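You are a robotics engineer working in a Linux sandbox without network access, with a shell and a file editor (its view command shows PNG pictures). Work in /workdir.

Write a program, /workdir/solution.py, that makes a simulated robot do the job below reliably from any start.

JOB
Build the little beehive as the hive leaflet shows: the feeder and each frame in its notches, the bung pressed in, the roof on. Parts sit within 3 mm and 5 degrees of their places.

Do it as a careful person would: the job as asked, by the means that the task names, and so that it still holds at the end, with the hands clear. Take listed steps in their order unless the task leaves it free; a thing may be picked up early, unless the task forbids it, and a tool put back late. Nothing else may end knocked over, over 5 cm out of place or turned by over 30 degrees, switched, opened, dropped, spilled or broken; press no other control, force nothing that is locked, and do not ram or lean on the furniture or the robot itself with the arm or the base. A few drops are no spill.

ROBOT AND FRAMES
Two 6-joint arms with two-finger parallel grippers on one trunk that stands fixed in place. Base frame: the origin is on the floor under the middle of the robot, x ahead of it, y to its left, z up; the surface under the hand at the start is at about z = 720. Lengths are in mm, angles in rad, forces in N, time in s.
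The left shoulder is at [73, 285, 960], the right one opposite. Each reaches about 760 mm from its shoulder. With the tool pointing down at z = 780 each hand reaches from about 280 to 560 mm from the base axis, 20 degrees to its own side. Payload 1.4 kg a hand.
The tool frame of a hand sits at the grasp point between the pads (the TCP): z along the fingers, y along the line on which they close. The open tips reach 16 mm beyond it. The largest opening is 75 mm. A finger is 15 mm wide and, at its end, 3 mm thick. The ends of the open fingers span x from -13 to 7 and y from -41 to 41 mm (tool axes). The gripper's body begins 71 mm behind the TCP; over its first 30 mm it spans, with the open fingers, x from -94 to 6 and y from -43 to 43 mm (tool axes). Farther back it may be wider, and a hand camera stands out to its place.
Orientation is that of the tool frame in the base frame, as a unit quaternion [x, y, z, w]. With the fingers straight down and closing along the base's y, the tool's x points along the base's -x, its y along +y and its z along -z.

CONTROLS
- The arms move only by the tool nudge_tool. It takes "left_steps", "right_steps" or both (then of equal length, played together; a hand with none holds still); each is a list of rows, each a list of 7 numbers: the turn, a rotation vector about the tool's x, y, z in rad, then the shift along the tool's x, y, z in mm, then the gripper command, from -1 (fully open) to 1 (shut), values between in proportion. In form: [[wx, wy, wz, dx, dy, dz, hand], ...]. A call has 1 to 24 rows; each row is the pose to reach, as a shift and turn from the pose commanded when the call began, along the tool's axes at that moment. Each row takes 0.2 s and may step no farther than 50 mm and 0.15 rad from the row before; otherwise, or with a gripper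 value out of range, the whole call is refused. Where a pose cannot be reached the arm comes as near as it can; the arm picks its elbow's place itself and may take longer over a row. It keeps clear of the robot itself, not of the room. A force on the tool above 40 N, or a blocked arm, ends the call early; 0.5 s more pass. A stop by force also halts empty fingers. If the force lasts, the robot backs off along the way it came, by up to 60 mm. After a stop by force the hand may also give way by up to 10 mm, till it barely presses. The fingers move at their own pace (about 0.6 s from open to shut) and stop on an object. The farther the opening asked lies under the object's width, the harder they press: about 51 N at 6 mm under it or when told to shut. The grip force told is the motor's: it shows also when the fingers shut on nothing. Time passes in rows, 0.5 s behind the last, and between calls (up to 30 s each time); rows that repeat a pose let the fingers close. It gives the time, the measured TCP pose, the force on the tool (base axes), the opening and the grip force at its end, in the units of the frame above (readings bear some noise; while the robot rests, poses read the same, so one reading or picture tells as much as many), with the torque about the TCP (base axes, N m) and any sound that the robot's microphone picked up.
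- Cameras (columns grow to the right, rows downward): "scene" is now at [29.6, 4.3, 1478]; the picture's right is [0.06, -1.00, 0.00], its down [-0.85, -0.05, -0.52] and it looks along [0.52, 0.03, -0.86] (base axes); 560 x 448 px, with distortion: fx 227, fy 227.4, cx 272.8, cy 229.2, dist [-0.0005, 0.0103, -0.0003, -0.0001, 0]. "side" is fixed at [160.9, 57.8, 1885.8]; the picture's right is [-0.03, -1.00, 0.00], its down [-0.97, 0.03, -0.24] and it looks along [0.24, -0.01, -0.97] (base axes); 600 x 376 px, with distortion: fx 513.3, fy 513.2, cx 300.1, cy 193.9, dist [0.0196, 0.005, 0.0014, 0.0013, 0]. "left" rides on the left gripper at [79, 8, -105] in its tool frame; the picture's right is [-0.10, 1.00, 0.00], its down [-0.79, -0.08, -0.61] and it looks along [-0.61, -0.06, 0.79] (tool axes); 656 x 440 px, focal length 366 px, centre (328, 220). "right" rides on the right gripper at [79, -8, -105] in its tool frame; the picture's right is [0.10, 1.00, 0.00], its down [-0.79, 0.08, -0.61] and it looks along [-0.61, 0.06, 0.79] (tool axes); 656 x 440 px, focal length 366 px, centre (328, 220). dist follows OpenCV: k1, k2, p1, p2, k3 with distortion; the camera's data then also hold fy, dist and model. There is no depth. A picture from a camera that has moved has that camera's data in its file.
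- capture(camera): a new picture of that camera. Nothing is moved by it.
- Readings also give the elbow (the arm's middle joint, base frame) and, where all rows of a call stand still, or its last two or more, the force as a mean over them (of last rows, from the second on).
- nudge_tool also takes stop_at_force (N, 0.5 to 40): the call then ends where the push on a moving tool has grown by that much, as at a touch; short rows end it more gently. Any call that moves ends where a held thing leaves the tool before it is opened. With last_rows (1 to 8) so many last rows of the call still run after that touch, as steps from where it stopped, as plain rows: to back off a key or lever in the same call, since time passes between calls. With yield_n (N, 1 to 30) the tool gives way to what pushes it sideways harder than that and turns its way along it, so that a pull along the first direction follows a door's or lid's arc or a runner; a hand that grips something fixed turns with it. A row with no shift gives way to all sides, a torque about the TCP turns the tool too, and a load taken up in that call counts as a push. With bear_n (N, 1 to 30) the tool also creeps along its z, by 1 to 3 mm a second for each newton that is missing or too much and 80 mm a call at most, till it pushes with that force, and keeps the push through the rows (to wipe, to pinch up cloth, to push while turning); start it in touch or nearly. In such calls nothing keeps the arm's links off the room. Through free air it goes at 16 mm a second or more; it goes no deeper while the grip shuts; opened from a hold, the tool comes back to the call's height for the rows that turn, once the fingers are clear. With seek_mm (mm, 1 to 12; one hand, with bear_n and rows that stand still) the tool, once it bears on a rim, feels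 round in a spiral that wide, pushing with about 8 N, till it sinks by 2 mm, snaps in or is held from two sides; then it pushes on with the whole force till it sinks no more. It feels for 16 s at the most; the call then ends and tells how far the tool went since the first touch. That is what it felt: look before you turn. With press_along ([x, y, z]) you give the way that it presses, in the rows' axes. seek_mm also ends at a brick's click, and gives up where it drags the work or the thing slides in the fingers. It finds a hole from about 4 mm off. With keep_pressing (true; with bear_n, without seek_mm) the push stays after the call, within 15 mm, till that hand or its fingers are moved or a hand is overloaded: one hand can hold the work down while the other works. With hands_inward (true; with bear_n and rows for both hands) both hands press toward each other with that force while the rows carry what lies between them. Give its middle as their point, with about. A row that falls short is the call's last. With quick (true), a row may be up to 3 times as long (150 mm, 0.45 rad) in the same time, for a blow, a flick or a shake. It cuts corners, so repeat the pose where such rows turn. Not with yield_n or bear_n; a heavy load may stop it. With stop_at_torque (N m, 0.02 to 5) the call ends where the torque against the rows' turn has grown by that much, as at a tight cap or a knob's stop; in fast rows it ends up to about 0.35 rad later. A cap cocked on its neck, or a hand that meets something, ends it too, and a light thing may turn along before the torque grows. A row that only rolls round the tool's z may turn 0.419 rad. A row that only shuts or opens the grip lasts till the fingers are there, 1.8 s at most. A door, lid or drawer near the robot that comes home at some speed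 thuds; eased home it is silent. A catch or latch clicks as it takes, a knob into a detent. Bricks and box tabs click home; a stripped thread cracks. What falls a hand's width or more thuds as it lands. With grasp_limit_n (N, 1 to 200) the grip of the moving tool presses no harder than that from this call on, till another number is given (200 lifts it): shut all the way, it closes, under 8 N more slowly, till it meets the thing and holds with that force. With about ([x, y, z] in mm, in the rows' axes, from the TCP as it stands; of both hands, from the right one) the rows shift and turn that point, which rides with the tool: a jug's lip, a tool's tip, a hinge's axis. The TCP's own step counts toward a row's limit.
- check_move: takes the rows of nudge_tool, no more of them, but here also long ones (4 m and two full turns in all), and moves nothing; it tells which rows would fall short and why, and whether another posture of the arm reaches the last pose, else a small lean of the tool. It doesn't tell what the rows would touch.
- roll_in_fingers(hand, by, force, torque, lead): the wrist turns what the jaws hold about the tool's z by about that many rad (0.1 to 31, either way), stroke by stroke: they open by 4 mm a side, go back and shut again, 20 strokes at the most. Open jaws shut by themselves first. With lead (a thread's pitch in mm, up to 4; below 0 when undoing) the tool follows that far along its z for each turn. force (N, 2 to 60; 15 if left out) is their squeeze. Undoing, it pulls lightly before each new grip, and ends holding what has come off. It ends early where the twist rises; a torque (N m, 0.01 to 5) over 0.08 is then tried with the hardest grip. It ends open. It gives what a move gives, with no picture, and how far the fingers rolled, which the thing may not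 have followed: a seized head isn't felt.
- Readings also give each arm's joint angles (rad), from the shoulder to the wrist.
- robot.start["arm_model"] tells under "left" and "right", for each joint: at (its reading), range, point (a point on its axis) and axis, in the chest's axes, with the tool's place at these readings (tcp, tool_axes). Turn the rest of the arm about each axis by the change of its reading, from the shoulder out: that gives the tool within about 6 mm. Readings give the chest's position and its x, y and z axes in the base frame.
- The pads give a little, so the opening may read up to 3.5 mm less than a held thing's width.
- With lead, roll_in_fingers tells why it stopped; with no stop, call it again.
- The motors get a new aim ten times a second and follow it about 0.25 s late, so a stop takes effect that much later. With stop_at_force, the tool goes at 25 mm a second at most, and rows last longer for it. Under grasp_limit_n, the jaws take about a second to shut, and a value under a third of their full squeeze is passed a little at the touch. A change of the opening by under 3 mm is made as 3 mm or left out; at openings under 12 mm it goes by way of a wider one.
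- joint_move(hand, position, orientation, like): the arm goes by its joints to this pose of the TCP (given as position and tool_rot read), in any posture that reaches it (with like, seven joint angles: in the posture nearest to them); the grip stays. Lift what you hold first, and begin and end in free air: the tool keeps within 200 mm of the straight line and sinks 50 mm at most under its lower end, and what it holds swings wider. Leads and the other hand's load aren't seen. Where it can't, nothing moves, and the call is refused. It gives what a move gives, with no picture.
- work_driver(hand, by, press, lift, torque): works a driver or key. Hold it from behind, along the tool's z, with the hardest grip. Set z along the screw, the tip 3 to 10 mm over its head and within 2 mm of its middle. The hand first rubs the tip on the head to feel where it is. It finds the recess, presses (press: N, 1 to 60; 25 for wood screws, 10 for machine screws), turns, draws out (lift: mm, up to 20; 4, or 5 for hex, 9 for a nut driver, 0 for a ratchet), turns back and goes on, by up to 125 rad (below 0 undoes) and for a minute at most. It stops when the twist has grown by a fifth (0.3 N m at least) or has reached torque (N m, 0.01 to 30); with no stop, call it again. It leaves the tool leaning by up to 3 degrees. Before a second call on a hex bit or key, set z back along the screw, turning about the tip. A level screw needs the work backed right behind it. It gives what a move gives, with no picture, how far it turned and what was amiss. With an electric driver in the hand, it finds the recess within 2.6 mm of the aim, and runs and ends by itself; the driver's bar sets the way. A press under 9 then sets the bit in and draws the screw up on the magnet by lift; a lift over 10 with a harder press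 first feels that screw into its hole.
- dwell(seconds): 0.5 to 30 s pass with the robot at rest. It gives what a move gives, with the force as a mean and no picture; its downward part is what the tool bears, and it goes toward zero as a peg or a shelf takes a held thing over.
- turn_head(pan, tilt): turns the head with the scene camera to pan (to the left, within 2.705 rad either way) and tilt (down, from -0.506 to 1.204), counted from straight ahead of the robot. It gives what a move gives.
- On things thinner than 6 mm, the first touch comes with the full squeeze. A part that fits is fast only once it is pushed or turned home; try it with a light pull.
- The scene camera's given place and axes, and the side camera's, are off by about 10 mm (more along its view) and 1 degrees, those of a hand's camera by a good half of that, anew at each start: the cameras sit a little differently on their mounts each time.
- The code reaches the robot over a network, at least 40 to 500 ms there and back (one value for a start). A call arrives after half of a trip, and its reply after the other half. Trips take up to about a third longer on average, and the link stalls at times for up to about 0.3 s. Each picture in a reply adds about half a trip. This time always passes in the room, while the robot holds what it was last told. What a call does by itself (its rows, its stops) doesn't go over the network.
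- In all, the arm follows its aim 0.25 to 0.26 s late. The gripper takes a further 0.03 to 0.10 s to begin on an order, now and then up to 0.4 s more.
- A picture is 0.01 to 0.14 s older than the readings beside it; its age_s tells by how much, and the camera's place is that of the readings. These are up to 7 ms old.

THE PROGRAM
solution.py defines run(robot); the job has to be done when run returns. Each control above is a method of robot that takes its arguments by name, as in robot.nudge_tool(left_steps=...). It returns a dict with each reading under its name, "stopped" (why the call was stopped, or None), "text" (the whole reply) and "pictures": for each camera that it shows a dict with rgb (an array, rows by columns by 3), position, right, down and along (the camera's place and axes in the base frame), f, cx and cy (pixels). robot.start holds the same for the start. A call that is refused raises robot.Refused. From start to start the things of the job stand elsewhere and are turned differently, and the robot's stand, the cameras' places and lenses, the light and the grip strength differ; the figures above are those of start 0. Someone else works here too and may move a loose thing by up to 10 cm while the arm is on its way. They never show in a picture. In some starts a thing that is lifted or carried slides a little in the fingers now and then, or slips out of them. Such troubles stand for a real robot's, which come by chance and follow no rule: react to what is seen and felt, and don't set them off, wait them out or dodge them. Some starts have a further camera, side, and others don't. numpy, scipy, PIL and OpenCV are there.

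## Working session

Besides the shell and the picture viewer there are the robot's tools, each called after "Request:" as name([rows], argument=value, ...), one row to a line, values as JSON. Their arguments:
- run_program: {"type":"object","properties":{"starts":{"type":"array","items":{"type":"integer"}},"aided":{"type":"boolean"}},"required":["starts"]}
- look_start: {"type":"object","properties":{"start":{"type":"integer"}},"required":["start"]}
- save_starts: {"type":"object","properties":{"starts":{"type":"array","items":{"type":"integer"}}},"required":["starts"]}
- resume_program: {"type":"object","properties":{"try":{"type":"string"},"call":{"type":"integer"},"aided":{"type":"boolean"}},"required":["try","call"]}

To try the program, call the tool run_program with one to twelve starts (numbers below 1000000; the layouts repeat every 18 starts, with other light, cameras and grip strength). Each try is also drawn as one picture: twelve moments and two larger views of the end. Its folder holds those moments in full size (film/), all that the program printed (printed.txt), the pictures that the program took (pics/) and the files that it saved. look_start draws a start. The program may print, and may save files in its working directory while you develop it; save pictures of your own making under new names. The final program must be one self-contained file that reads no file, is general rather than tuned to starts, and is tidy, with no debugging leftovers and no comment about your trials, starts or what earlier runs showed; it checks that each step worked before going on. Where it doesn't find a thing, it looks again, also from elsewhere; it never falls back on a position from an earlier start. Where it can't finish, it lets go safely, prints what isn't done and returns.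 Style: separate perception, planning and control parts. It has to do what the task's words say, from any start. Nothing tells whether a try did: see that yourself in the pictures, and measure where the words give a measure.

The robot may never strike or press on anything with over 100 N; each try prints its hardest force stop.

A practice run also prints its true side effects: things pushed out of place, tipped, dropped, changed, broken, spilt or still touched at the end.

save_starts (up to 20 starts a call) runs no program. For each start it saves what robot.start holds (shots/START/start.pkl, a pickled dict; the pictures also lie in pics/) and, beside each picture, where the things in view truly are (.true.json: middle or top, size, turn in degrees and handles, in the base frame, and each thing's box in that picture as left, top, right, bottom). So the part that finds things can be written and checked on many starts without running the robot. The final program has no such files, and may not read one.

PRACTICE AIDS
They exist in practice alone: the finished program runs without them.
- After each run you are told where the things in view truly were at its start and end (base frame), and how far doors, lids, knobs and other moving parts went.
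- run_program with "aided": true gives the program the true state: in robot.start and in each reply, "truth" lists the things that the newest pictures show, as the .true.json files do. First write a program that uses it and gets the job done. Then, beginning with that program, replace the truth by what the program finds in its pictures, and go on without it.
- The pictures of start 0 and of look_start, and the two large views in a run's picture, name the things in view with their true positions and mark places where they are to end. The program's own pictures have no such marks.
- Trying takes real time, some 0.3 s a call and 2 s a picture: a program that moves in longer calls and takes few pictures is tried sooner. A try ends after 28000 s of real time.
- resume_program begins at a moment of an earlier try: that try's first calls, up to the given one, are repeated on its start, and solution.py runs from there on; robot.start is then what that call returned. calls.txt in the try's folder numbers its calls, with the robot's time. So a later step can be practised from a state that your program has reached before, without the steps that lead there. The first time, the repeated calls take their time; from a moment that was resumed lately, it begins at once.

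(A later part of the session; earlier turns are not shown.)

View /workdir/v/a.png

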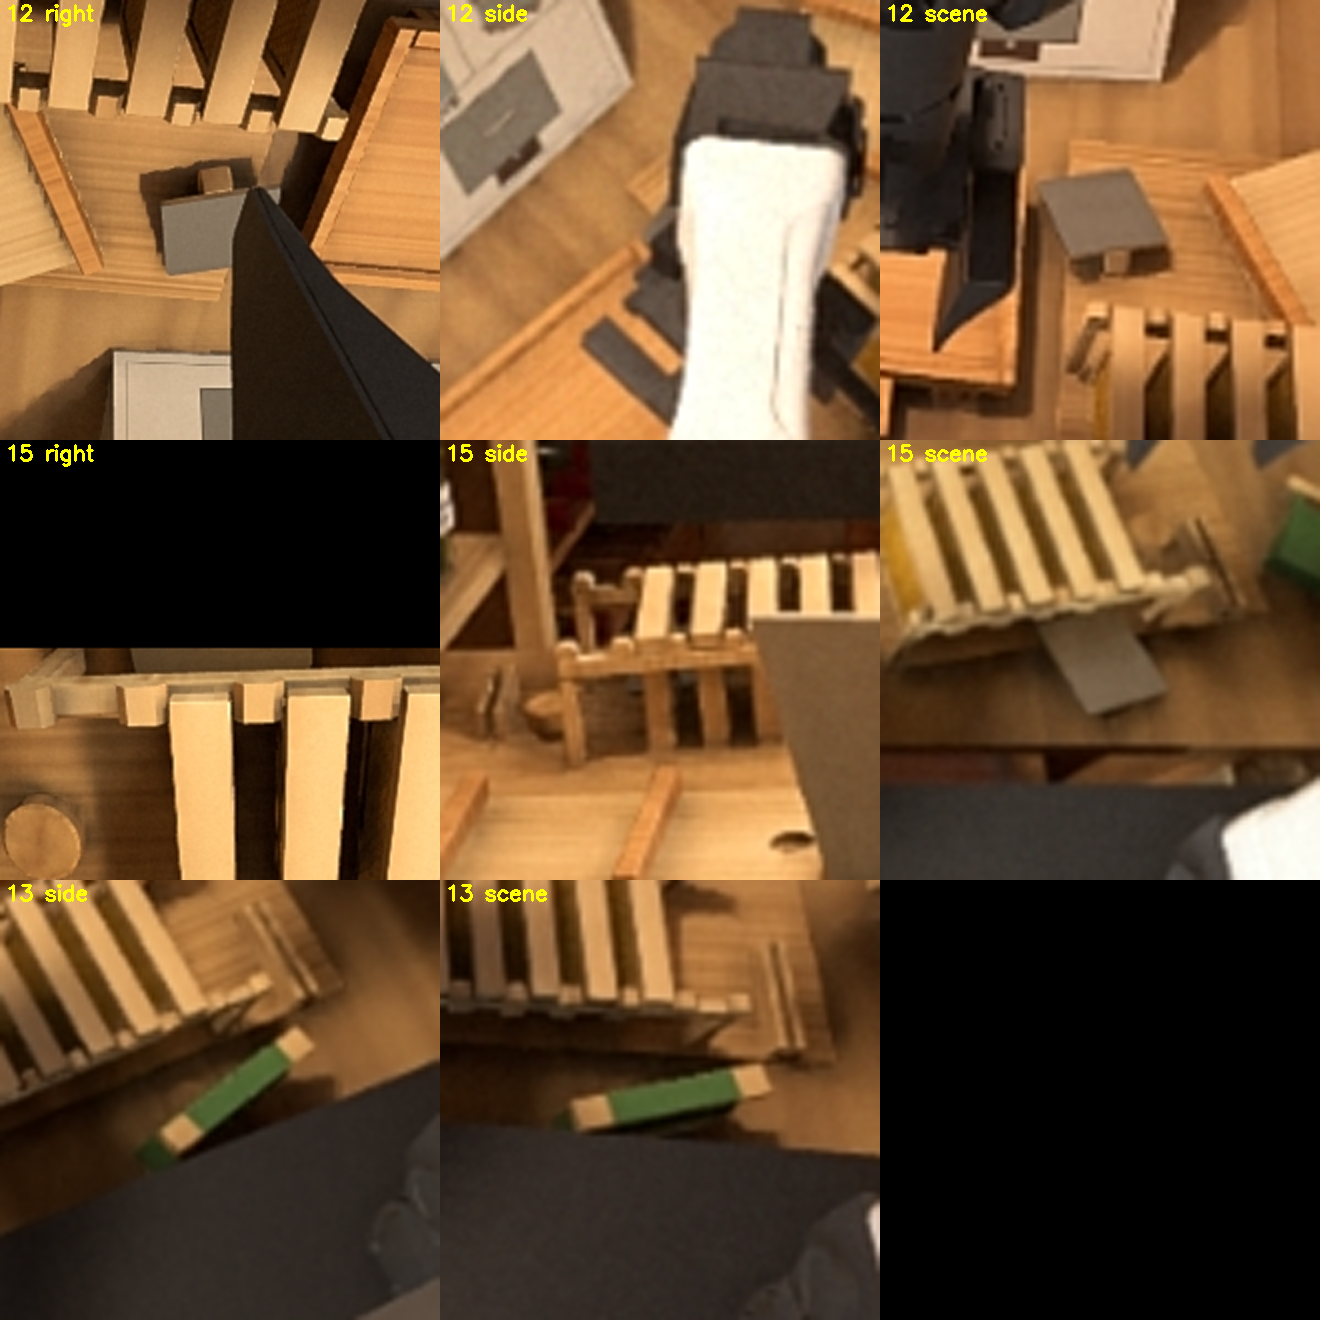

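```bash
cd /workdir && ls && wc -l src/*.py && cat build.sh && cat src/a_geometry.py src/b_arm.py src/c_parts.py
```

```text
__pycache__
build.sh
crop.py
dev.py
dev2.py
dev_id.py
dev_k.py
dev_peek.py
dev_rec.py
dev_seed.py
dev_survey.py
ed.py
fitdim.py
kin0.py
lib.py
lib0.py
lib1.py
m1.py
m2.py
m3.py
m4.py
m5.py
m_box.py
m_floor.py
m_rack.py
m_rest.py
mock.py
mont.py
pics
reach.py
runs
scoreview.py
shots
shots_of.py
show.py
solution.py
src
start0
sub.py
t1.py
t2.py
t3.py
t4.py
t5.py
t6.py
t7.py
t8.py
t9.py
tools_m.py
tr.py
truth.py
v
why.py
   211 src/a_geometry.py
   126 src/b_arm.py
   229 src/c_parts.py
   232 src/d_match.py
   204 src/e_world.py
   239 src/f_search.py
   134 src/g_space.py
   222 src/h_moves.py
    77 src/i_views.py
   151 src/j_arms.py
    92 src/k_eyes.py
   201 src/l_scout.py
   206 src/m_hands.py
   142 src/n_job.py
  2466 total
#!/bin/bash
# build.sh [dev files...] : solution.py from src/ plus development tails
cd /workdir; { first=1; for f in src/*.py "$@"; do [ $first = 1 ] || printf '\n\n'; first=0; cat $f; done; } > solution.py; python -m py_compile solution.py && wc -l solution.py
import collections
import functools
import itertools

import cv2
import numpy as np
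from scipy.sparse.csgraph import dijkstra
from scipy.spatial import ConvexHull
from scipy.spatial.transform import Rotation

# ======================================================================================
# Geometry: poses are 4 x 4 matrices in mm, bodies are unions of convex solids
# ======================================================================================

UP = np.array([0.0, 0.0, 1.0])


def pose(position=(0, 0, 0), rotation=None):
    T = np.eye(4)
    T[:3, 3] = position
    if rotation is not None:
        T[:3, :3] = rotation
    return T


def turn(axis, degrees):
    return pose(rotation=Rotation.from_euler(axis, degrees, degrees=True).as_matrix())


def shift(x=0.0, y=0.0, z=0.0):
    return pose((x, y, z))


def inverse(T):
    out = np.zeros_like(T)
    out[..., :3, :3] = np.swapaxes(T[..., :3, :3], -1, -2)
    out[..., :3, 3] = -np.einsum("...ji,...j->...i", T[..., :3, :3], T[..., :3, 3])
    out[..., 3, 3] = 1
    return out


def apply(T, points):
    return points @ np.swapaxes(T[..., :3, :3], -1, -2) + (T[:3, 3] if T.ndim == 2 else T[..., None, :3, 3])


def from_twist(v):
    """Pose from a shift (mm) and a rotation vector (rad)."""
    return pose(v[:3], cv2.Rodrigues(np.array(v[3:6], float))[0])


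def to_twist(T):
    return np.r_[T[:3, 3], Rotation.from_matrix(T[:3, :3]).as_rotvec()]


def skew(v):
    return np.array([[0, -v[2], v[1]], [v[2], 0, -v[0]], [-v[1], v[0], 0]])


def adjoint(T):
    """Maps a small twist in T's own axes to the axes that T is given in."""
    R = T[:3, :3]
    return np.block([[R, skew(T[:3, 3]) @ R], [np.zeros((3, 3)), R]])


def unit(v):
    return v / (np.linalg.norm(v, axis=-1, keepdims=True) + 1e-12)


def yaw_of(T):
    return np.degrees(np.arctan2(T[1, 0] - T[0, 1], T[0, 0] + T[1, 1]))


def tilt_of(T):
    return np.degrees(np.arccos(np.clip(T[2, 2], -1, 1)))


def gap(A, B):
    """Distance (mm) and angle (degrees) between two poses."""
    v = to_twist(inverse(A) @ B)
    return np.linalg.norm(v[:3]), np.degrees(np.linalg.norm(v[3:]))


def blend(A, B, share):
    return A @ from_twist(to_twist(inverse(A) @ B) * share)


class Solid:
    """A convex solid. Its material tells which flush joints show as edges."""

    def __init__(self, corners, material="wood", smooth=False):
        hull = ConvexHull(np.array(corners, float))
        self.corners = hull.points[hull.vertices]
        self.material, self.smooth = material, smooth
        _, first = np.unique(hull.equations.round(4) + 0.0, axis=0, return_index=True)
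        self.planes = hull.equations[first]
        self.edges = []
        for a, (face, others) in enumerate(zip(hull.simplices, hull.neighbors)):
            for k, b in enumerate(others):
                normals = hull.equations[[a, b], :3]
                if a < b and normals[0] @ normals[1] < 0.9999:
                    self.edges.append((*hull.points[np.delete(face, k)], *normals))

    def depth(self, points):
        """Below zero inside; outside it is a lower bound of the distance."""
        return (points @ self.planes[:, :3].T + self.planes[:, 3]).max(-1)


def block(x, y, z, material="wood"):
    return Solid(list(itertools.product(x, y, z)), material)


def loft(*levels, material="wood"):
    """Hull of rectangles, each given as (x range, y range, z)."""
    return Solid([(a, b, z) for x, y, z in levels for a in x for b in y], material)


def lathe(*levels, material="wood", centre=(0, 0), sides=24):
    """Hull of circles, each given as (radius, z)."""
    angles = np.arange(sides) * 2 * np.pi / sides
    ring = np.c_[np.cos(angles), np.sin(angles)]
    return Solid([(*(centre + r * c), z) for r, z in levels for c in ring], material, smooth=True)


def moved(solids, T):
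    return [Solid(apply(T, s.corners), s.material, s.smooth) for s in solids]


def span(a, b, side=1):
    return sorted((a * side, b * side))


class Body:
    """A union of convex solids, with points sampled along its visible edges."""

    def __init__(self, solids, spacing=4.0, lines=()):
        self.solids, self.spacing = solids, spacing
        self.corners = np.vstack([s.corners for s in solids])
        self.low, self.high = self.corners.min(0), self.corners.max(0)
        self.middle = (self.low + self.high) / 2
        self.radius = np.linalg.norm(self.high - self.middle)
        most = max(len(s.planes) for s in solids)
        self.planes = np.stack([np.resize(s.planes, (most, 4)) for s in solids], 1)
        bounds = np.array([(s.corners.min(0), s.corners.max(0)) for s in solids])
        self.box_middles, self.box_halves = bounds.mean(1), (bounds[:, 1] - bounds[:, 0]) / 2
        self.lines = lines
        if spacing:
            self._sample_edges(spacing, lines)

    def _sample_edges(self, spacing, lines):
        rows = []
        edges = [(*e, s.smooth) for s in self.solids for e in s.edges] + [(*l, False) for l in lines]
        for number, (a, b, n1, n2, smooth) in enumerate(edges):
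            a, b = np.array(a, float), np.array(b, float)
            length = np.linalg.norm(b - a)
            count = max(1, round(length / spacing))
            outline_only = smooth and np.dot(n1, n2) > 0.9
            if length > 1.5:
                for t in (np.arange(count) + 0.5) / count:
                    rows.append([*(a + t * (b - a)), *unit(b - a), *n1, *n2, outline_only, number,
                                 number >= len(edges) - len(lines)])
        rows = np.array(rows, float)
        rows = rows[np.sort(np.unique(rows[:, :3].round(1), axis=0, return_index=True)[1])]
        points, along, n1 = rows[:, :3], rows[:, 3:6], rows[:, 6:9]
        angles = (np.arange(24) + 0.5) * np.pi / 12
        ring = points[:, None] + 0.2 * (np.cos(angles)[:, None] * n1[:, None]
                                        + np.sin(angles)[:, None] * np.cross(along, n1)[:, None])
        inside = np.array([s.depth(ring) < 0 for s in self.solids])
        filled = inside.any(0).sum(1)
        materials = sum(inside[[s.material == m for s in self.solids]].any((0, 2)).astype(int)
                        for m in {s.material for s in self.solids})
        keep = (filled < 24) & ((filled != 12) | (materials > 1) | (rows[:, 12] > 0)) | (rows[:, 14] > 0)
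        rows = rows[keep]
        self.points, self.along = rows[:, :3], rows[:, 3:6]
        self.normals = rows[:, 6:12].reshape(-1, 2, 3)
        self.outline_only, self.edge = rows[:, 12] > 0, rows[:, 13].astype(int)

    def keep_edges(self, keep):
        for name in ("points", "along", "normals", "outline_only", "edge"):
            setattr(self, name, getattr(self, name)[keep])

    def distance(self, points, limit):
        """Distance of points from the solids' bounding boxes (below zero inside), no more than limit."""
        out = np.array(np.broadcast_to(limit, len(points)), float)
        near = np.flatnonzero((np.abs(points - self.middle) - (self.high - self.middle)).max(1) < out)
        over = np.abs(points[near, None] - self.box_middles) - self.box_halves
        outside = np.sqrt((np.maximum(over, 0) ** 2).sum(2)) + np.minimum(over.max(2), 0)
        out[near] = np.minimum(out[near], outside.min(1))
        return out

    def hides(self, points, eye, grow=-0.05, start=0.4):
        """Which of the points the body hides from the eye (all in the body's axes)."""
        rays = eye - points
        length = np.linalg.norm(rays, axis=1)
        rays = rays / length[:, None]
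        hidden = np.zeros(len(points), bool)
        with np.errstate(divide="ignore", invalid="ignore"):
            t = (np.array([self.low - grow, self.high + grow])[:, None] - points) / rays
        near = np.maximum(t.min(0).max(1), start) < np.minimum(t.max(0).min(1), length)
        height = self.planes[..., :3] @ points[near].T + self.planes[..., 3:] - grow
        rate = self.planes[..., :3] @ rays[near].T
        t = -height / np.where(np.abs(rate) < 1e-9, 1e-9, rate)
        enter = np.where(rate <= -1e-9, t, start).max(0)
        leave = np.where(rate > -1e-9, t, np.inf).min(0)
        hidden[near] = (np.maximum(enter, start) < np.minimum(leave, length[near])).any(0)
        return hidden

    def visible(self, eye):
        """Indices of the edge points seen from the eye, given in the body's axes."""
        facing = np.einsum("nkj,nj->nk", self.normals, eye - self.points) > 0
        index = np.flatnonzero(~self.outline_only | (facing[:, 0] != facing[:, 1]))
        return index[~self.hides(self.points[index], eye)]
# ======================================================================================
# The robot: kinematics and shape
# ======================================================================================

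SIDE = {"left": 1, "right": -1}
OTHER = {"left": "right", "right": "left"}
DOWN = pose(rotation=np.diag([-1.0, 1.0, -1.0]))
OPEN_WIDTH = 75.0
JOINT_LOW = np.array([-1.9, -1.536, 0.44, -1.536, -1.42, -2.059])
JOINT_HIGH = np.array([1.9, 2.059, 3.054, 1.536, 1.42, 2.059])
JOINT_AXES = (2, 1, 1, 1, 0, 2)
UPPER_ARM, FOREARM, WRIST = 264.0, np.array([-60.0, 0.0, 245.0]), 74.0
TCP_OFFSET = np.array([44.0, 0.0, 166.3])
CAMERA_MOUNT = {"left": from_twist(np.r_[79.1, 7.6, -105.0, np.radians([-28.43, -31.35, 91.74])]),
                "right": from_twist(np.r_[79.0, -8.0, -104.3, np.radians([-30.58, -27.72, 81.09])])}


def shoulder(hand):
    return shift(60, 300 * SIDE[hand], 960)


def hinge(axis, angle):
    T = np.zeros(np.shape(angle) + (4, 4))
    i, j = (axis + 1) % 3, (axis + 2) % 3
    T[..., axis, axis] = T[..., 3, 3] = 1
    T[..., i, i] = T[..., j, j] = np.cos(angle)
    T[..., j, i] = np.sin(angle)
    T[..., i, j] = -np.sin(angle)
    return T


LINK_STEPS = (pose(), shift(x=20), shift(z=UPPER_ARM), pose(FOREARM) @ turn("y", 180), shift(z=-WRIST), pose())


def link_poses(base, q):
    """Poses of the six links and of the tool, for any number of postures."""
    poses = [base]
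    for k, (step, axis) in enumerate(zip(LINK_STEPS, JOINT_AXES)):
        poses.append(poses[-1] @ step @ hinge(axis, q[..., k]))
    return np.stack(poses[1:] + [poses[-1] @ DOWN @ pose(TCP_OFFSET)], -3)


def joint_angles(base, tool):
    """Elbow-up postures for tool poses; a pose out of reach gets a straight elbow, which is out of range."""
    wrist = inverse(base) @ tool @ pose(-TCP_OFFSET) @ DOWN
    x, y, z = (wrist[..., k, 3] for k in range(3))
    heading = np.arctan2(y, x)
    M = hinge(2, -heading) @ wrist
    pitch = np.arctan2(M[..., 0, 2], M[..., 2, 2])
    out, up = np.hypot(x, y) - 20 + WRIST * np.sin(pitch), z + WRIST * np.cos(pitch)
    reach, forearm = np.hypot(out, up), np.linalg.norm(FOREARM)
    bend = np.arccos(np.clip((reach ** 2 - UPPER_ARM ** 2 - forearm ** 2) / (2 * UPPER_ARM * forearm), -1, 1))
    lean = np.arctan2(out, up) - np.arctan2(forearm * np.sin(bend), UPPER_ARM + forearm * np.cos(bend))
    elbow = bend + np.arctan2(-FOREARM[0], FOREARM[2])
    return np.stack([heading, lean, elbow, pitch - lean - elbow + np.pi, np.arcsin(np.clip(-M[..., 1, 2], -1, 1)),
                     np.arctan2(M[..., 1, 0], M[..., 1, 1])], -1)


def joint_margin(q):
    return np.minimum(q - JOINT_LOW, JOINT_HIGH - q).min(-1)


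def gravity_torques(poses, load=0.0, load_at=(0, 0, 0)):
    """Torques (N m) that the weight of the links and of a load (kg, in tool axes) puts on the joints."""
    links = np.array([1, 2, 3, 4, 6, 6])
    centres = np.array([(0, 0, 132), FOREARM / 2, (0, 0, -37), (0, 0, 0), (-35, 0, -100), load_at], float)
    weights = 9.81e-3 * np.array([1.3, 1.0, 0.45, 0.4, 0.6, load]) * (links >= np.arange(6)[:, None])
    levers = weights @ apply(poses[links], centres[:, None])[:, 0] - weights.sum(1)[:, None] * poses[:6, :3, 3]
    axes = poses[np.arange(6), :3, JOINT_AXES]
    return levers[:, 0] * axes[:, 1] - levers[:, 1] * axes[:, 0]


# A finger's sections from tip to root: z, back and front in x, thickness.
FINGER = np.array([(15.8, -5.4, 5.3, 2.74), (3.2, -16.9, 5.9, 4.47), (-13.0, -27.6, 6.7, 6.7), (-53.8, -54.7, 8.4, 21.9)])
FINGER_LEVELS = (15.8, 11, 6, 1, -5, -13, -21, -29, -37, -45, -53.8)
# Rounded bars of the arm: link (6 is the tool), the two ends, radius.
ARM_BARS = ((1, (0, 0, 150), (0, 0, 264), 46), (2, (0, 0, 0), (-60, 0, 60), 46), (2, (-60, 0, 60), (-60, 0, 245), 42),
            (3, (0, 0, 0), (0, 0, -74), 42), (3, (0, 0, -74), (70, 0, -74), 36),
            (6, (-44, 0, -115), (-44, 0, -190), 33), (6, (-83, 0, -100), (-83, 0, -105), 17),
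            (6, (-16, 0, -128), (75, 0, -128), 11), (6, (85, -8, -122), (85, 8, -122), 19))


def finger_section(z):
    return [np.interp(-z, -FINGER[:, 0], FINGER[:, k]) for k in (1, 2, 3)]


def finger_solids(width, levels):
    sections = [(z, *finger_section(z)) for z in levels]
    return [loft(*[((back, front), span(width / 2, width / 2 + thick, side), z) for z, back, front, thick in pair])
            for side in (1, -1) for pair in zip(sections, sections[1:])]


@functools.lru_cache(maxsize=None)
def finger_outline(width):
    """The fingers as their own camera sees them."""
    body = Body(finger_solids(width, FINGER[:, 0]), 1.5)
    x, y, z = body.points.T
    joint = np.isclose(z[:, None], FINGER[1:, 0]).any(1)
    body.keep_edges((z > -50) & ~joint & ~((np.abs(y) < width / 2 + 0.01) & (x > 3) & (z < 15.7)))
    body.outline_only[:] = True
    return body


@functools.lru_cache(maxsize=None)
def gripper_body(width):
    roots = [block((-98, 8), span(width / 2, width / 2 + 23, side), (-70, -54)) for side in (1, -1)]
    return Body(finger_solids(width, FINGER_LEVELS) + roots + [block((-98, 8), (-43, 43), (-95, -62))], 0)


LINK_BODIES = [(link, Body([block(*np.c_[np.minimum(a, b) - 0.9 * r, np.maximum(a, b) + 0.9 * r])], 0))
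               for link, a, b, r in ARM_BARS]


@functools.lru_cache(maxsize=None)
def arm_balls(width):
    """Balls that fill an arm: rows of link, centre and radius."""
    balls = [(link, *centre, r) for link, a, b, r in ARM_BARS
             for centre in np.linspace(a, b, 2 + int(np.linalg.norm(np.subtract(a, b)) / r))]
    balls += [(6, x, y, -80, 17) for x in np.linspace(-85, -5, 5) for y in (-30, 0, 30)]
    for side in (1, -1):
        balls += [(6, x, side * (width / 2 + 11), -64, 13) for x in np.linspace(-88, -2, 7)]
        for z in FINGER_LEVELS:
            back, front, thick = finger_section(z)
            balls += [(6, x, side * (width / 2 + y), z, 0) for y in np.linspace(0, thick, 2 + int(thick / 8))
                      for x in np.linspace(back, front, 2 + int((front - back) / 9)) if y in (0, thick) or x in (back, front)]
    return np.array(balls)
# ======================================================================================
# The parts: shapes, ways to grip them, ways they can lie. Axes: x away from the robot,
# y along the hive to the left, z up, as the part sits in the finished hive.
# ======================================================================================

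TABLE, BOARD = 720.0, 730.0
NOTCHES = 85.0 - 34 * np.arange(6)
DECK, LEDGE, BOX_HEIGHT, RACK_LEDGE = 30.0, 92.0, 105.0, 76.0
CROWN_THICKNESS, CROWN_HEIGHT, HOLE = 8.0, 26.0, (0.0, -82.0)
PLUG_LENGTH, ROOF_DEPTH = 7.0, 36.0
X, Y = np.array([1.0, 0.0, 0.0]), np.array([0.0, 1.0, 0.0])
BOTH = (1, -1)
HALF_TURN = (pose(), turn("z", 180))


class Grasp:
    """A tool pose in the part's axes, with the part's width there, the opening to come with, and how far
    before it the fingers may first meet the part. Fingers that come askew turn the part as they shut."""

    def __init__(self, T, width, opening, cost, depth=20.0, askew=0):
        self.T, self.width, self.opening, self.cost, self.depth = T, width, opening, cost, depth
        self.askew, self.coming = askew, turn("z", askew) @ T

    def turned(self, degrees):
        return Grasp(self.T, self.width, OPEN_WIDTH, self.cost, self.depth + 10, degrees) if degrees else self


def pinches(tip, across, down, width, pitches, shifts=(0,), room=8.0, cost=0.0, shift_cost=0.02, depth=20.0):
    """Grasps that close along `across`, with the fingertips as far `down` as the point `tip`."""
    grasps = []
    for sign, pitch, offset in itertools.product(BOTH, pitches, shifts):
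        upright = pose(tip, np.c_[np.cross(sign * across, down), sign * across, down])
        s, c = np.sin(np.radians(pitch)), np.cos(np.radians(pitch))
        lowest = max(z * c + x * s for z, back, front, _ in FINGER[:2] for x in (back, front))
        T = upright @ shift(offset + 8 * s, 0, -lowest) @ turn("y", -pitch)
        grasps.append(Grasp(T, width, min(OPEN_WIDTH, width + 2 * room),
                            cost + (pitch / 60) ** 2 + shift_cost * abs(offset), depth))
    return grasps


class Part:
    def __init__(self, solids, mass=0.0, grasps=(), rests=(pose(),), alike=(pose(),), spacing=4.0, lines=(),
                 wobble=3.0, lookalikes=()):
        self.body = Body(solids, spacing, lines)
        self.mass, self.grasps, self.alike, self.wobble = mass, list(grasps), alike, wobble
        self.lookalikes = lookalikes
        self.rests = [shift(z=-apply(T, self.body.corners)[:, 2].min()) @ T for T in rests]
        skin, self.patches = [], []
        for solid, middle, half in zip(solids, self.body.box_middles, self.body.box_halves):
            grid = np.array(list(itertools.product(*[np.linspace(-1, 1, 2 + int(h / 10)) for h in half])))
            skin.append(middle + half * grid[np.abs(grid).max(1) == 1])
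            for axis, side, a, b in itertools.product(range(3), BOTH, (-0.6, 0, 0.6), (-0.5, 0.5)):
                if solid.material in COLOURS and np.prod(half) / half[axis] > 100:
                    point = middle + half * np.roll([side, a, b], axis) + 0.2 * side * np.eye(3)[axis]
                    self.patches.append((point, solid.material))
        skin = np.vstack(skin)
        self.skin = skin[np.unique((skin / 7).round(), axis=0, return_index=True)[1]]


COLOURS = ("paint", "metal", "comb")


def tooth(x, y, z, material):
    """One of the bevelled teeth between two notches."""
    return loft((x, (y - 7.25, y + 7.25), z), (x, (y - 7.25, y + 7.25), z + 4.8), (x, (y - 4.4, y + 4.4), z + 9.1),
                material=material)


def make_floor():
    def rim(x, y, top_x, top_y):
        return loft((x, y, DECK), (x, y, 33.6), (top_x, top_y, 38))

    long = (-123.1, 123.1)
    solids = [block((-77.6, 77.6), (-130.5, 130.5), (20.5, DECK)), rim((67.5, 77.5), long, (70.2, 77.5), long),
              block((-115.7, -77.7), (-59.6, 59.6), (18.8, 28.5), "landing")]
    for s in BOTH:
        solids += [rim((-77.5, 77.5), span(123.1, 133, s), (-77.5, 77.5), span(125.8, 133, s)),
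                   rim((-77.5, -67.5), span(49.9, 123.1, s), (-77.5, -70.2), span(49.9, 123.1, s)),
                   block((-76.9, 76.9), span(83.6, 113.5, s), (0, 20.5))]
    return Part(solids, wobble=0.1, lookalikes=HALF_TURN[1:])


def make_box():
    inner, top = (-108.3, 108.3), BOX_HEIGHT
    solids = [block((52.6, 66.5), inner, (0, LEDGE), "paint"), block((-66.5, -52.6), inner, (12, LEDGE), "paint"),
              block((-66.8, -66.5), (-96, -66), (46.5, 76.5), "paper")]
    grasps = []
    for s in BOTH:
        post, plate = span(34.2, 43.2, s), span(27.2, 43.2, s)
        solids += [block((-66.5, 66.5), span(108.3, 122, s), (0, top), "paint"),
                   block(span(60.6, 66.5, s), inner, (LEDGE, top), "paint"),
                   block((-66.5, -52.6), span(25, 108.3, s), (0, 12), "paint"),
                   loft(((-72, -66.5), post, 0), ((-72, -66.5), post, 40), ((-72, -66.5), span(35.7, 41.7, s), 44.6),
                        material="tin"),
                   loft(((-74.5, -72), plate, 0), ((-74.5, -72), plate, 39), ((-74.5, -73.5), plate, 44.7),
                        material="tin")]
        solids += [tooth(span(52.6, 60.6, s), 34 * k, LEDGE, "tin") for k in range(-3, 4)]
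        grasps += pinches((59.55 * s, 0, 60), X, -UP, 13.9, range(-24, 49, 12), (0, -15, 15), room=14,
                          shift_cost=0.04, depth=45)
        grasps += pinches((0, 115.15 * s, 60), Y, -UP, 13.7, range(0, 49, 12), room=14, cost=2.0, depth=45)
    return Part(solids, 0.35, grasps, lookalikes=HALF_TURN[1:])


def top_bar_grasps(body_width):
    """The grasps that frames and feeder share: by the bar, by the body, and by the ends of the bar."""
    grasps = pinches((0, 0, -9), Y, -UP, 18, range(-10, 71, 10), (0, 20, -20), room=4.5)
    grasps += pinches((0, 0, -48), Y, UP, body_width, (0, 30), cost=0.5)
    for s in BOTH:
        grasps += pinches((26 * s, 0, -42), Y, -s * X, body_width, (-30, 0, 30), cost=0.5)
    return grasps


def frame_solids():
    return [block((-59.3, 59.3), (-9, 9), (0, 10.3), "bar"), block((-41.4, 41.4), (-7.9, 7.9), (-70.3, -63.2)),
            block((-41.4, 41.4), (-6, 6), (-63.2, 0), "comb"),
            *[block(span(41.4, 47.4, s), (-7.9, 7.9), (-70.3, 0)) for s in BOTH]]


def make_frame():
    grasps = top_bar_grasps(15.8)
    for s, end in itertools.product(BOTH, BOTH):
        grasps += pinches((56.5 * end, -5 * s, 5.15), UP, -s * Y, 10.3, (0,), room=6, cost=1.5)
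    return Part(frame_solids(), 0.04, grasps, (pose(), turn("x", 90)), HALF_TURN, 3.0)


def make_feeder():
    solids = [block((-59.3, 59.3), (-9.1, 9.1), (0, 10.3)), block((-46.6, 46.6), (-11.6, 11.6), (-70.3, -15.5), "paint"),
              *[block(span(42, 45, s), (-7.7, 7.7), (-15.5, 0), "paint") for s in BOTH]]
    grasps = top_bar_grasps(23.2)
    for s in BOTH:
        grasps += pinches((0, -7 * s, 5.15), UP, -s * Y, 10.3, (-15, 0, 15, 30), (0, 15, -15), room=5, cost=0.7)
    label = [((40 * s, -9.1, 10.3), (40 * s, 9.1, 10.3), UP, UP) for s in BOTH]
    part = Part(solids, 0.05, grasps, (pose(), turn("x", 90)), HALF_TURN, 3.0, label)
    part.patches += [(np.array([x, 0, 10.5]), "paint") for x in np.linspace(-32, 32, 8)]
    return part


def rack_solids():
    solids = [block((-68, 227), (-197.5, 106.5), (-10, 0), "board"), block((-66, 9), (-156.7, -150.9), (0, 21)),
              block((-66, 9), (-167.9, -162.1), (0, 21))]
    for s in BOTH:
        x = span(52.2, 62.5, s)
        solids += [block(x, (-106.5, 106.5), (65.7, RACK_LEDGE), "rail")]
        solids += [tooth(x, y, RACK_LEDGE, "wood") for y in (-101.5, -68, -34, 0, 34, 68, 101.5)]
        solids += [block(span(53.4, 62, s), span(98.6, 107, t), (0, 65.7)) for t in BOTH]
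    return solids


def make_full_rack():
    solids = rack_solids()[1:]
    for y in NOTCHES[:5]:
        solids += moved(frame_solids(), shift(0, y, RACK_LEDGE))
    return Part(solids, wobble=0.2, lookalikes=[shift(0, 34) @ turn("z", 180)])


def make_slide():
    plate = (0, 4.1)
    solids = [loft((plate, (-30.8, 30.8), 0), (plate, (-33, 33), 2.2), (plate, (-33, 33), 75.7), material="metal"),
              block((-19, 0), (-8.6, 8.6), (57.3, 75.3))]
    slots = [((0, y + 2.1 * s, 5), (0, y + 2.1 * s, 12), -X, -X) for y in 7.6 * (np.arange(6) - 2.5) for s in BOTH]
    grasps = pinches((-2.5, 0, 66), Y, X, 18, range(-60, 61, 15), room=9)
    grasps += pinches((-2.5, 0, 66), UP, X, 18, (-30, 0, 30), room=9, cost=0.5)
    for z, cost in ((28, 0.3), (38, 0.0), (50, 0.2), (62, 0.5)):
        grasps += pinches((-6, 0, z), Y, -X, 66, range(-45, 61, 15), cost=cost)
    rests = (turn("y", -71), turn("y", -90), turn("y", 90))
    turned = [shift(2, 0, 38) @ T @ shift(-2, 0, -38) for T in (turn("x", 180), turn("y", 180), turn("z", 180))]
    return Part(solids, 0.06, grasps, rests, spacing=2.0, lines=slots, wobble=9.0, lookalikes=turned)


def make_crown():
    t = CROWN_THICKNESS
    solids = [block((-66.2, 66.2), (-122, 122), (0, t), "ply"),
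              *[block((-65.7, 65.7), (y - 6.7, y + 6.7), (t, 25.3)) for y in (-115, 0, 115)]]
    angles = np.linspace(0, 2 * np.pi, 25)
    ring = np.c_[HOLE[0] + 13 * np.cos(angles), HOLE[1] + 13 * np.sin(angles), np.full(25, t)]
    grasps = pinches((0, 0, t + 2.5), Y, -UP, 13.4, range(-30, 71, 10), (0, 15, -15, 30, -30, 45, -45), room=12,
                     shift_cost=0.04)
    return Part(solids, 0.15, grasps, lines=[(a, b, UP, UP) for a, b in zip(ring, ring[1:])], lookalikes=HALF_TURN[1:])


def make_bung():
    solids = [lathe((16.2, PLUG_LENGTH), (16.2, 22), (14.7, 23.5)), lathe((10.3, 0), (11.8, 1.5), (11.8, PLUG_LENGTH))]
    turns = [turn("z", a) for a in range(0, 360, 15)]
    grasps = [grasp for T in turns[:12] for grasp in pinches((0, 0, 10.5), T[:3, 1], -UP, 31.5, (0, 20, 35, 45, 55), room=7)]
    return Part(solids, 0.005, grasps, alike=turns, spacing=2.0)


def make_roof():
    solids = [block((-76.7, 76.7), (-132.5, 132.5), (36.8, 46), "metal"), block((-75.2, 75.2), (-131, 131), (0, 36.8)),
              block((-7.6, 7.6), (-38.5, 38.5), (46, 66.5))]
    grasps = pinches((0, 0, 48), X, -UP, 15.6, range(-35, 86, 10), (0, 12, -12, 24, -24, 34, -34), room=12,
                     shift_cost=0.08)
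    return Part(solids, 0.3, grasps, alike=HALF_TURN)


PARTS = {"floor": make_floor(), "box": make_box(), "slide": make_slide(), "feeder": make_feeder(),
         "frame": make_frame(), "crown": make_crown(), "bung": make_bung(), "roof": make_roof(),
         "rack": Part(rack_solids()), "stock": make_full_rack()}
FRAMES = [f"frame {k}" for k in range(1, 6)]


def part_of(name):
    return PARTS[name.split()[0]]


class Seat:
    """A part's place on its base, and its way there as offsets from that place: first where it waits, then where
    it is lined up to within the play, then the steps by which it feels its way in. A tight fit goes only so far
    without a press; `watched` is the height that the other hand's camera looks at."""

    def __init__(self, base, place, way, play, watched=0.0, tight=0.0):
        self.base, self.place, self.play, self.watched, self.tight = base, place, play, watched, tight
        self.hover, self.entry, *self.steps = way


def heights(*values):
    return [shift(z=value) for value in values]


ALONG_THE_WALL = [shift(0.7, 0, z) @ turn("y", -1.5) for z in (50, 37)]

# The steps of the leaflet, in their order.
SEATS = {"box": Seat("floor", shift(z=DECK), heights(30, 13, -1), 1.3),
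         "slide": Seat("box", shift(x=-71.2), [shift(-16, 0, 60), shift(-5, 0, 52), *ALONG_THE_WALL, *heights(18, -2)], 1.5, 50),
         "feeder": Seat("box", shift(0, NOTCHES[5], LEDGE), heights(98, 17, 5, -2), 1.0),
         **{name: Seat("box", shift(0, y, LEDGE), heights(98, 17, 5, -2), 1.0) for name, y in zip(FRAMES, NOTCHES)},
         "crown": Seat("box", shift(z=BOX_HEIGHT), heights(22, 4, -1.5), 1.0),
         "bung": Seat("crown", shift(*HOLE, CROWN_THICKNESS - PLUG_LENGTH), heights(34, 11, 1.5), 1.0, tight=3.5),
         "roof": Seat("box", shift(z=BOX_HEIGHT + CROWN_HEIGHT - ROOF_DEPTH), heights(58, 41, 28, 14, 3, -2), 1.3)}
```

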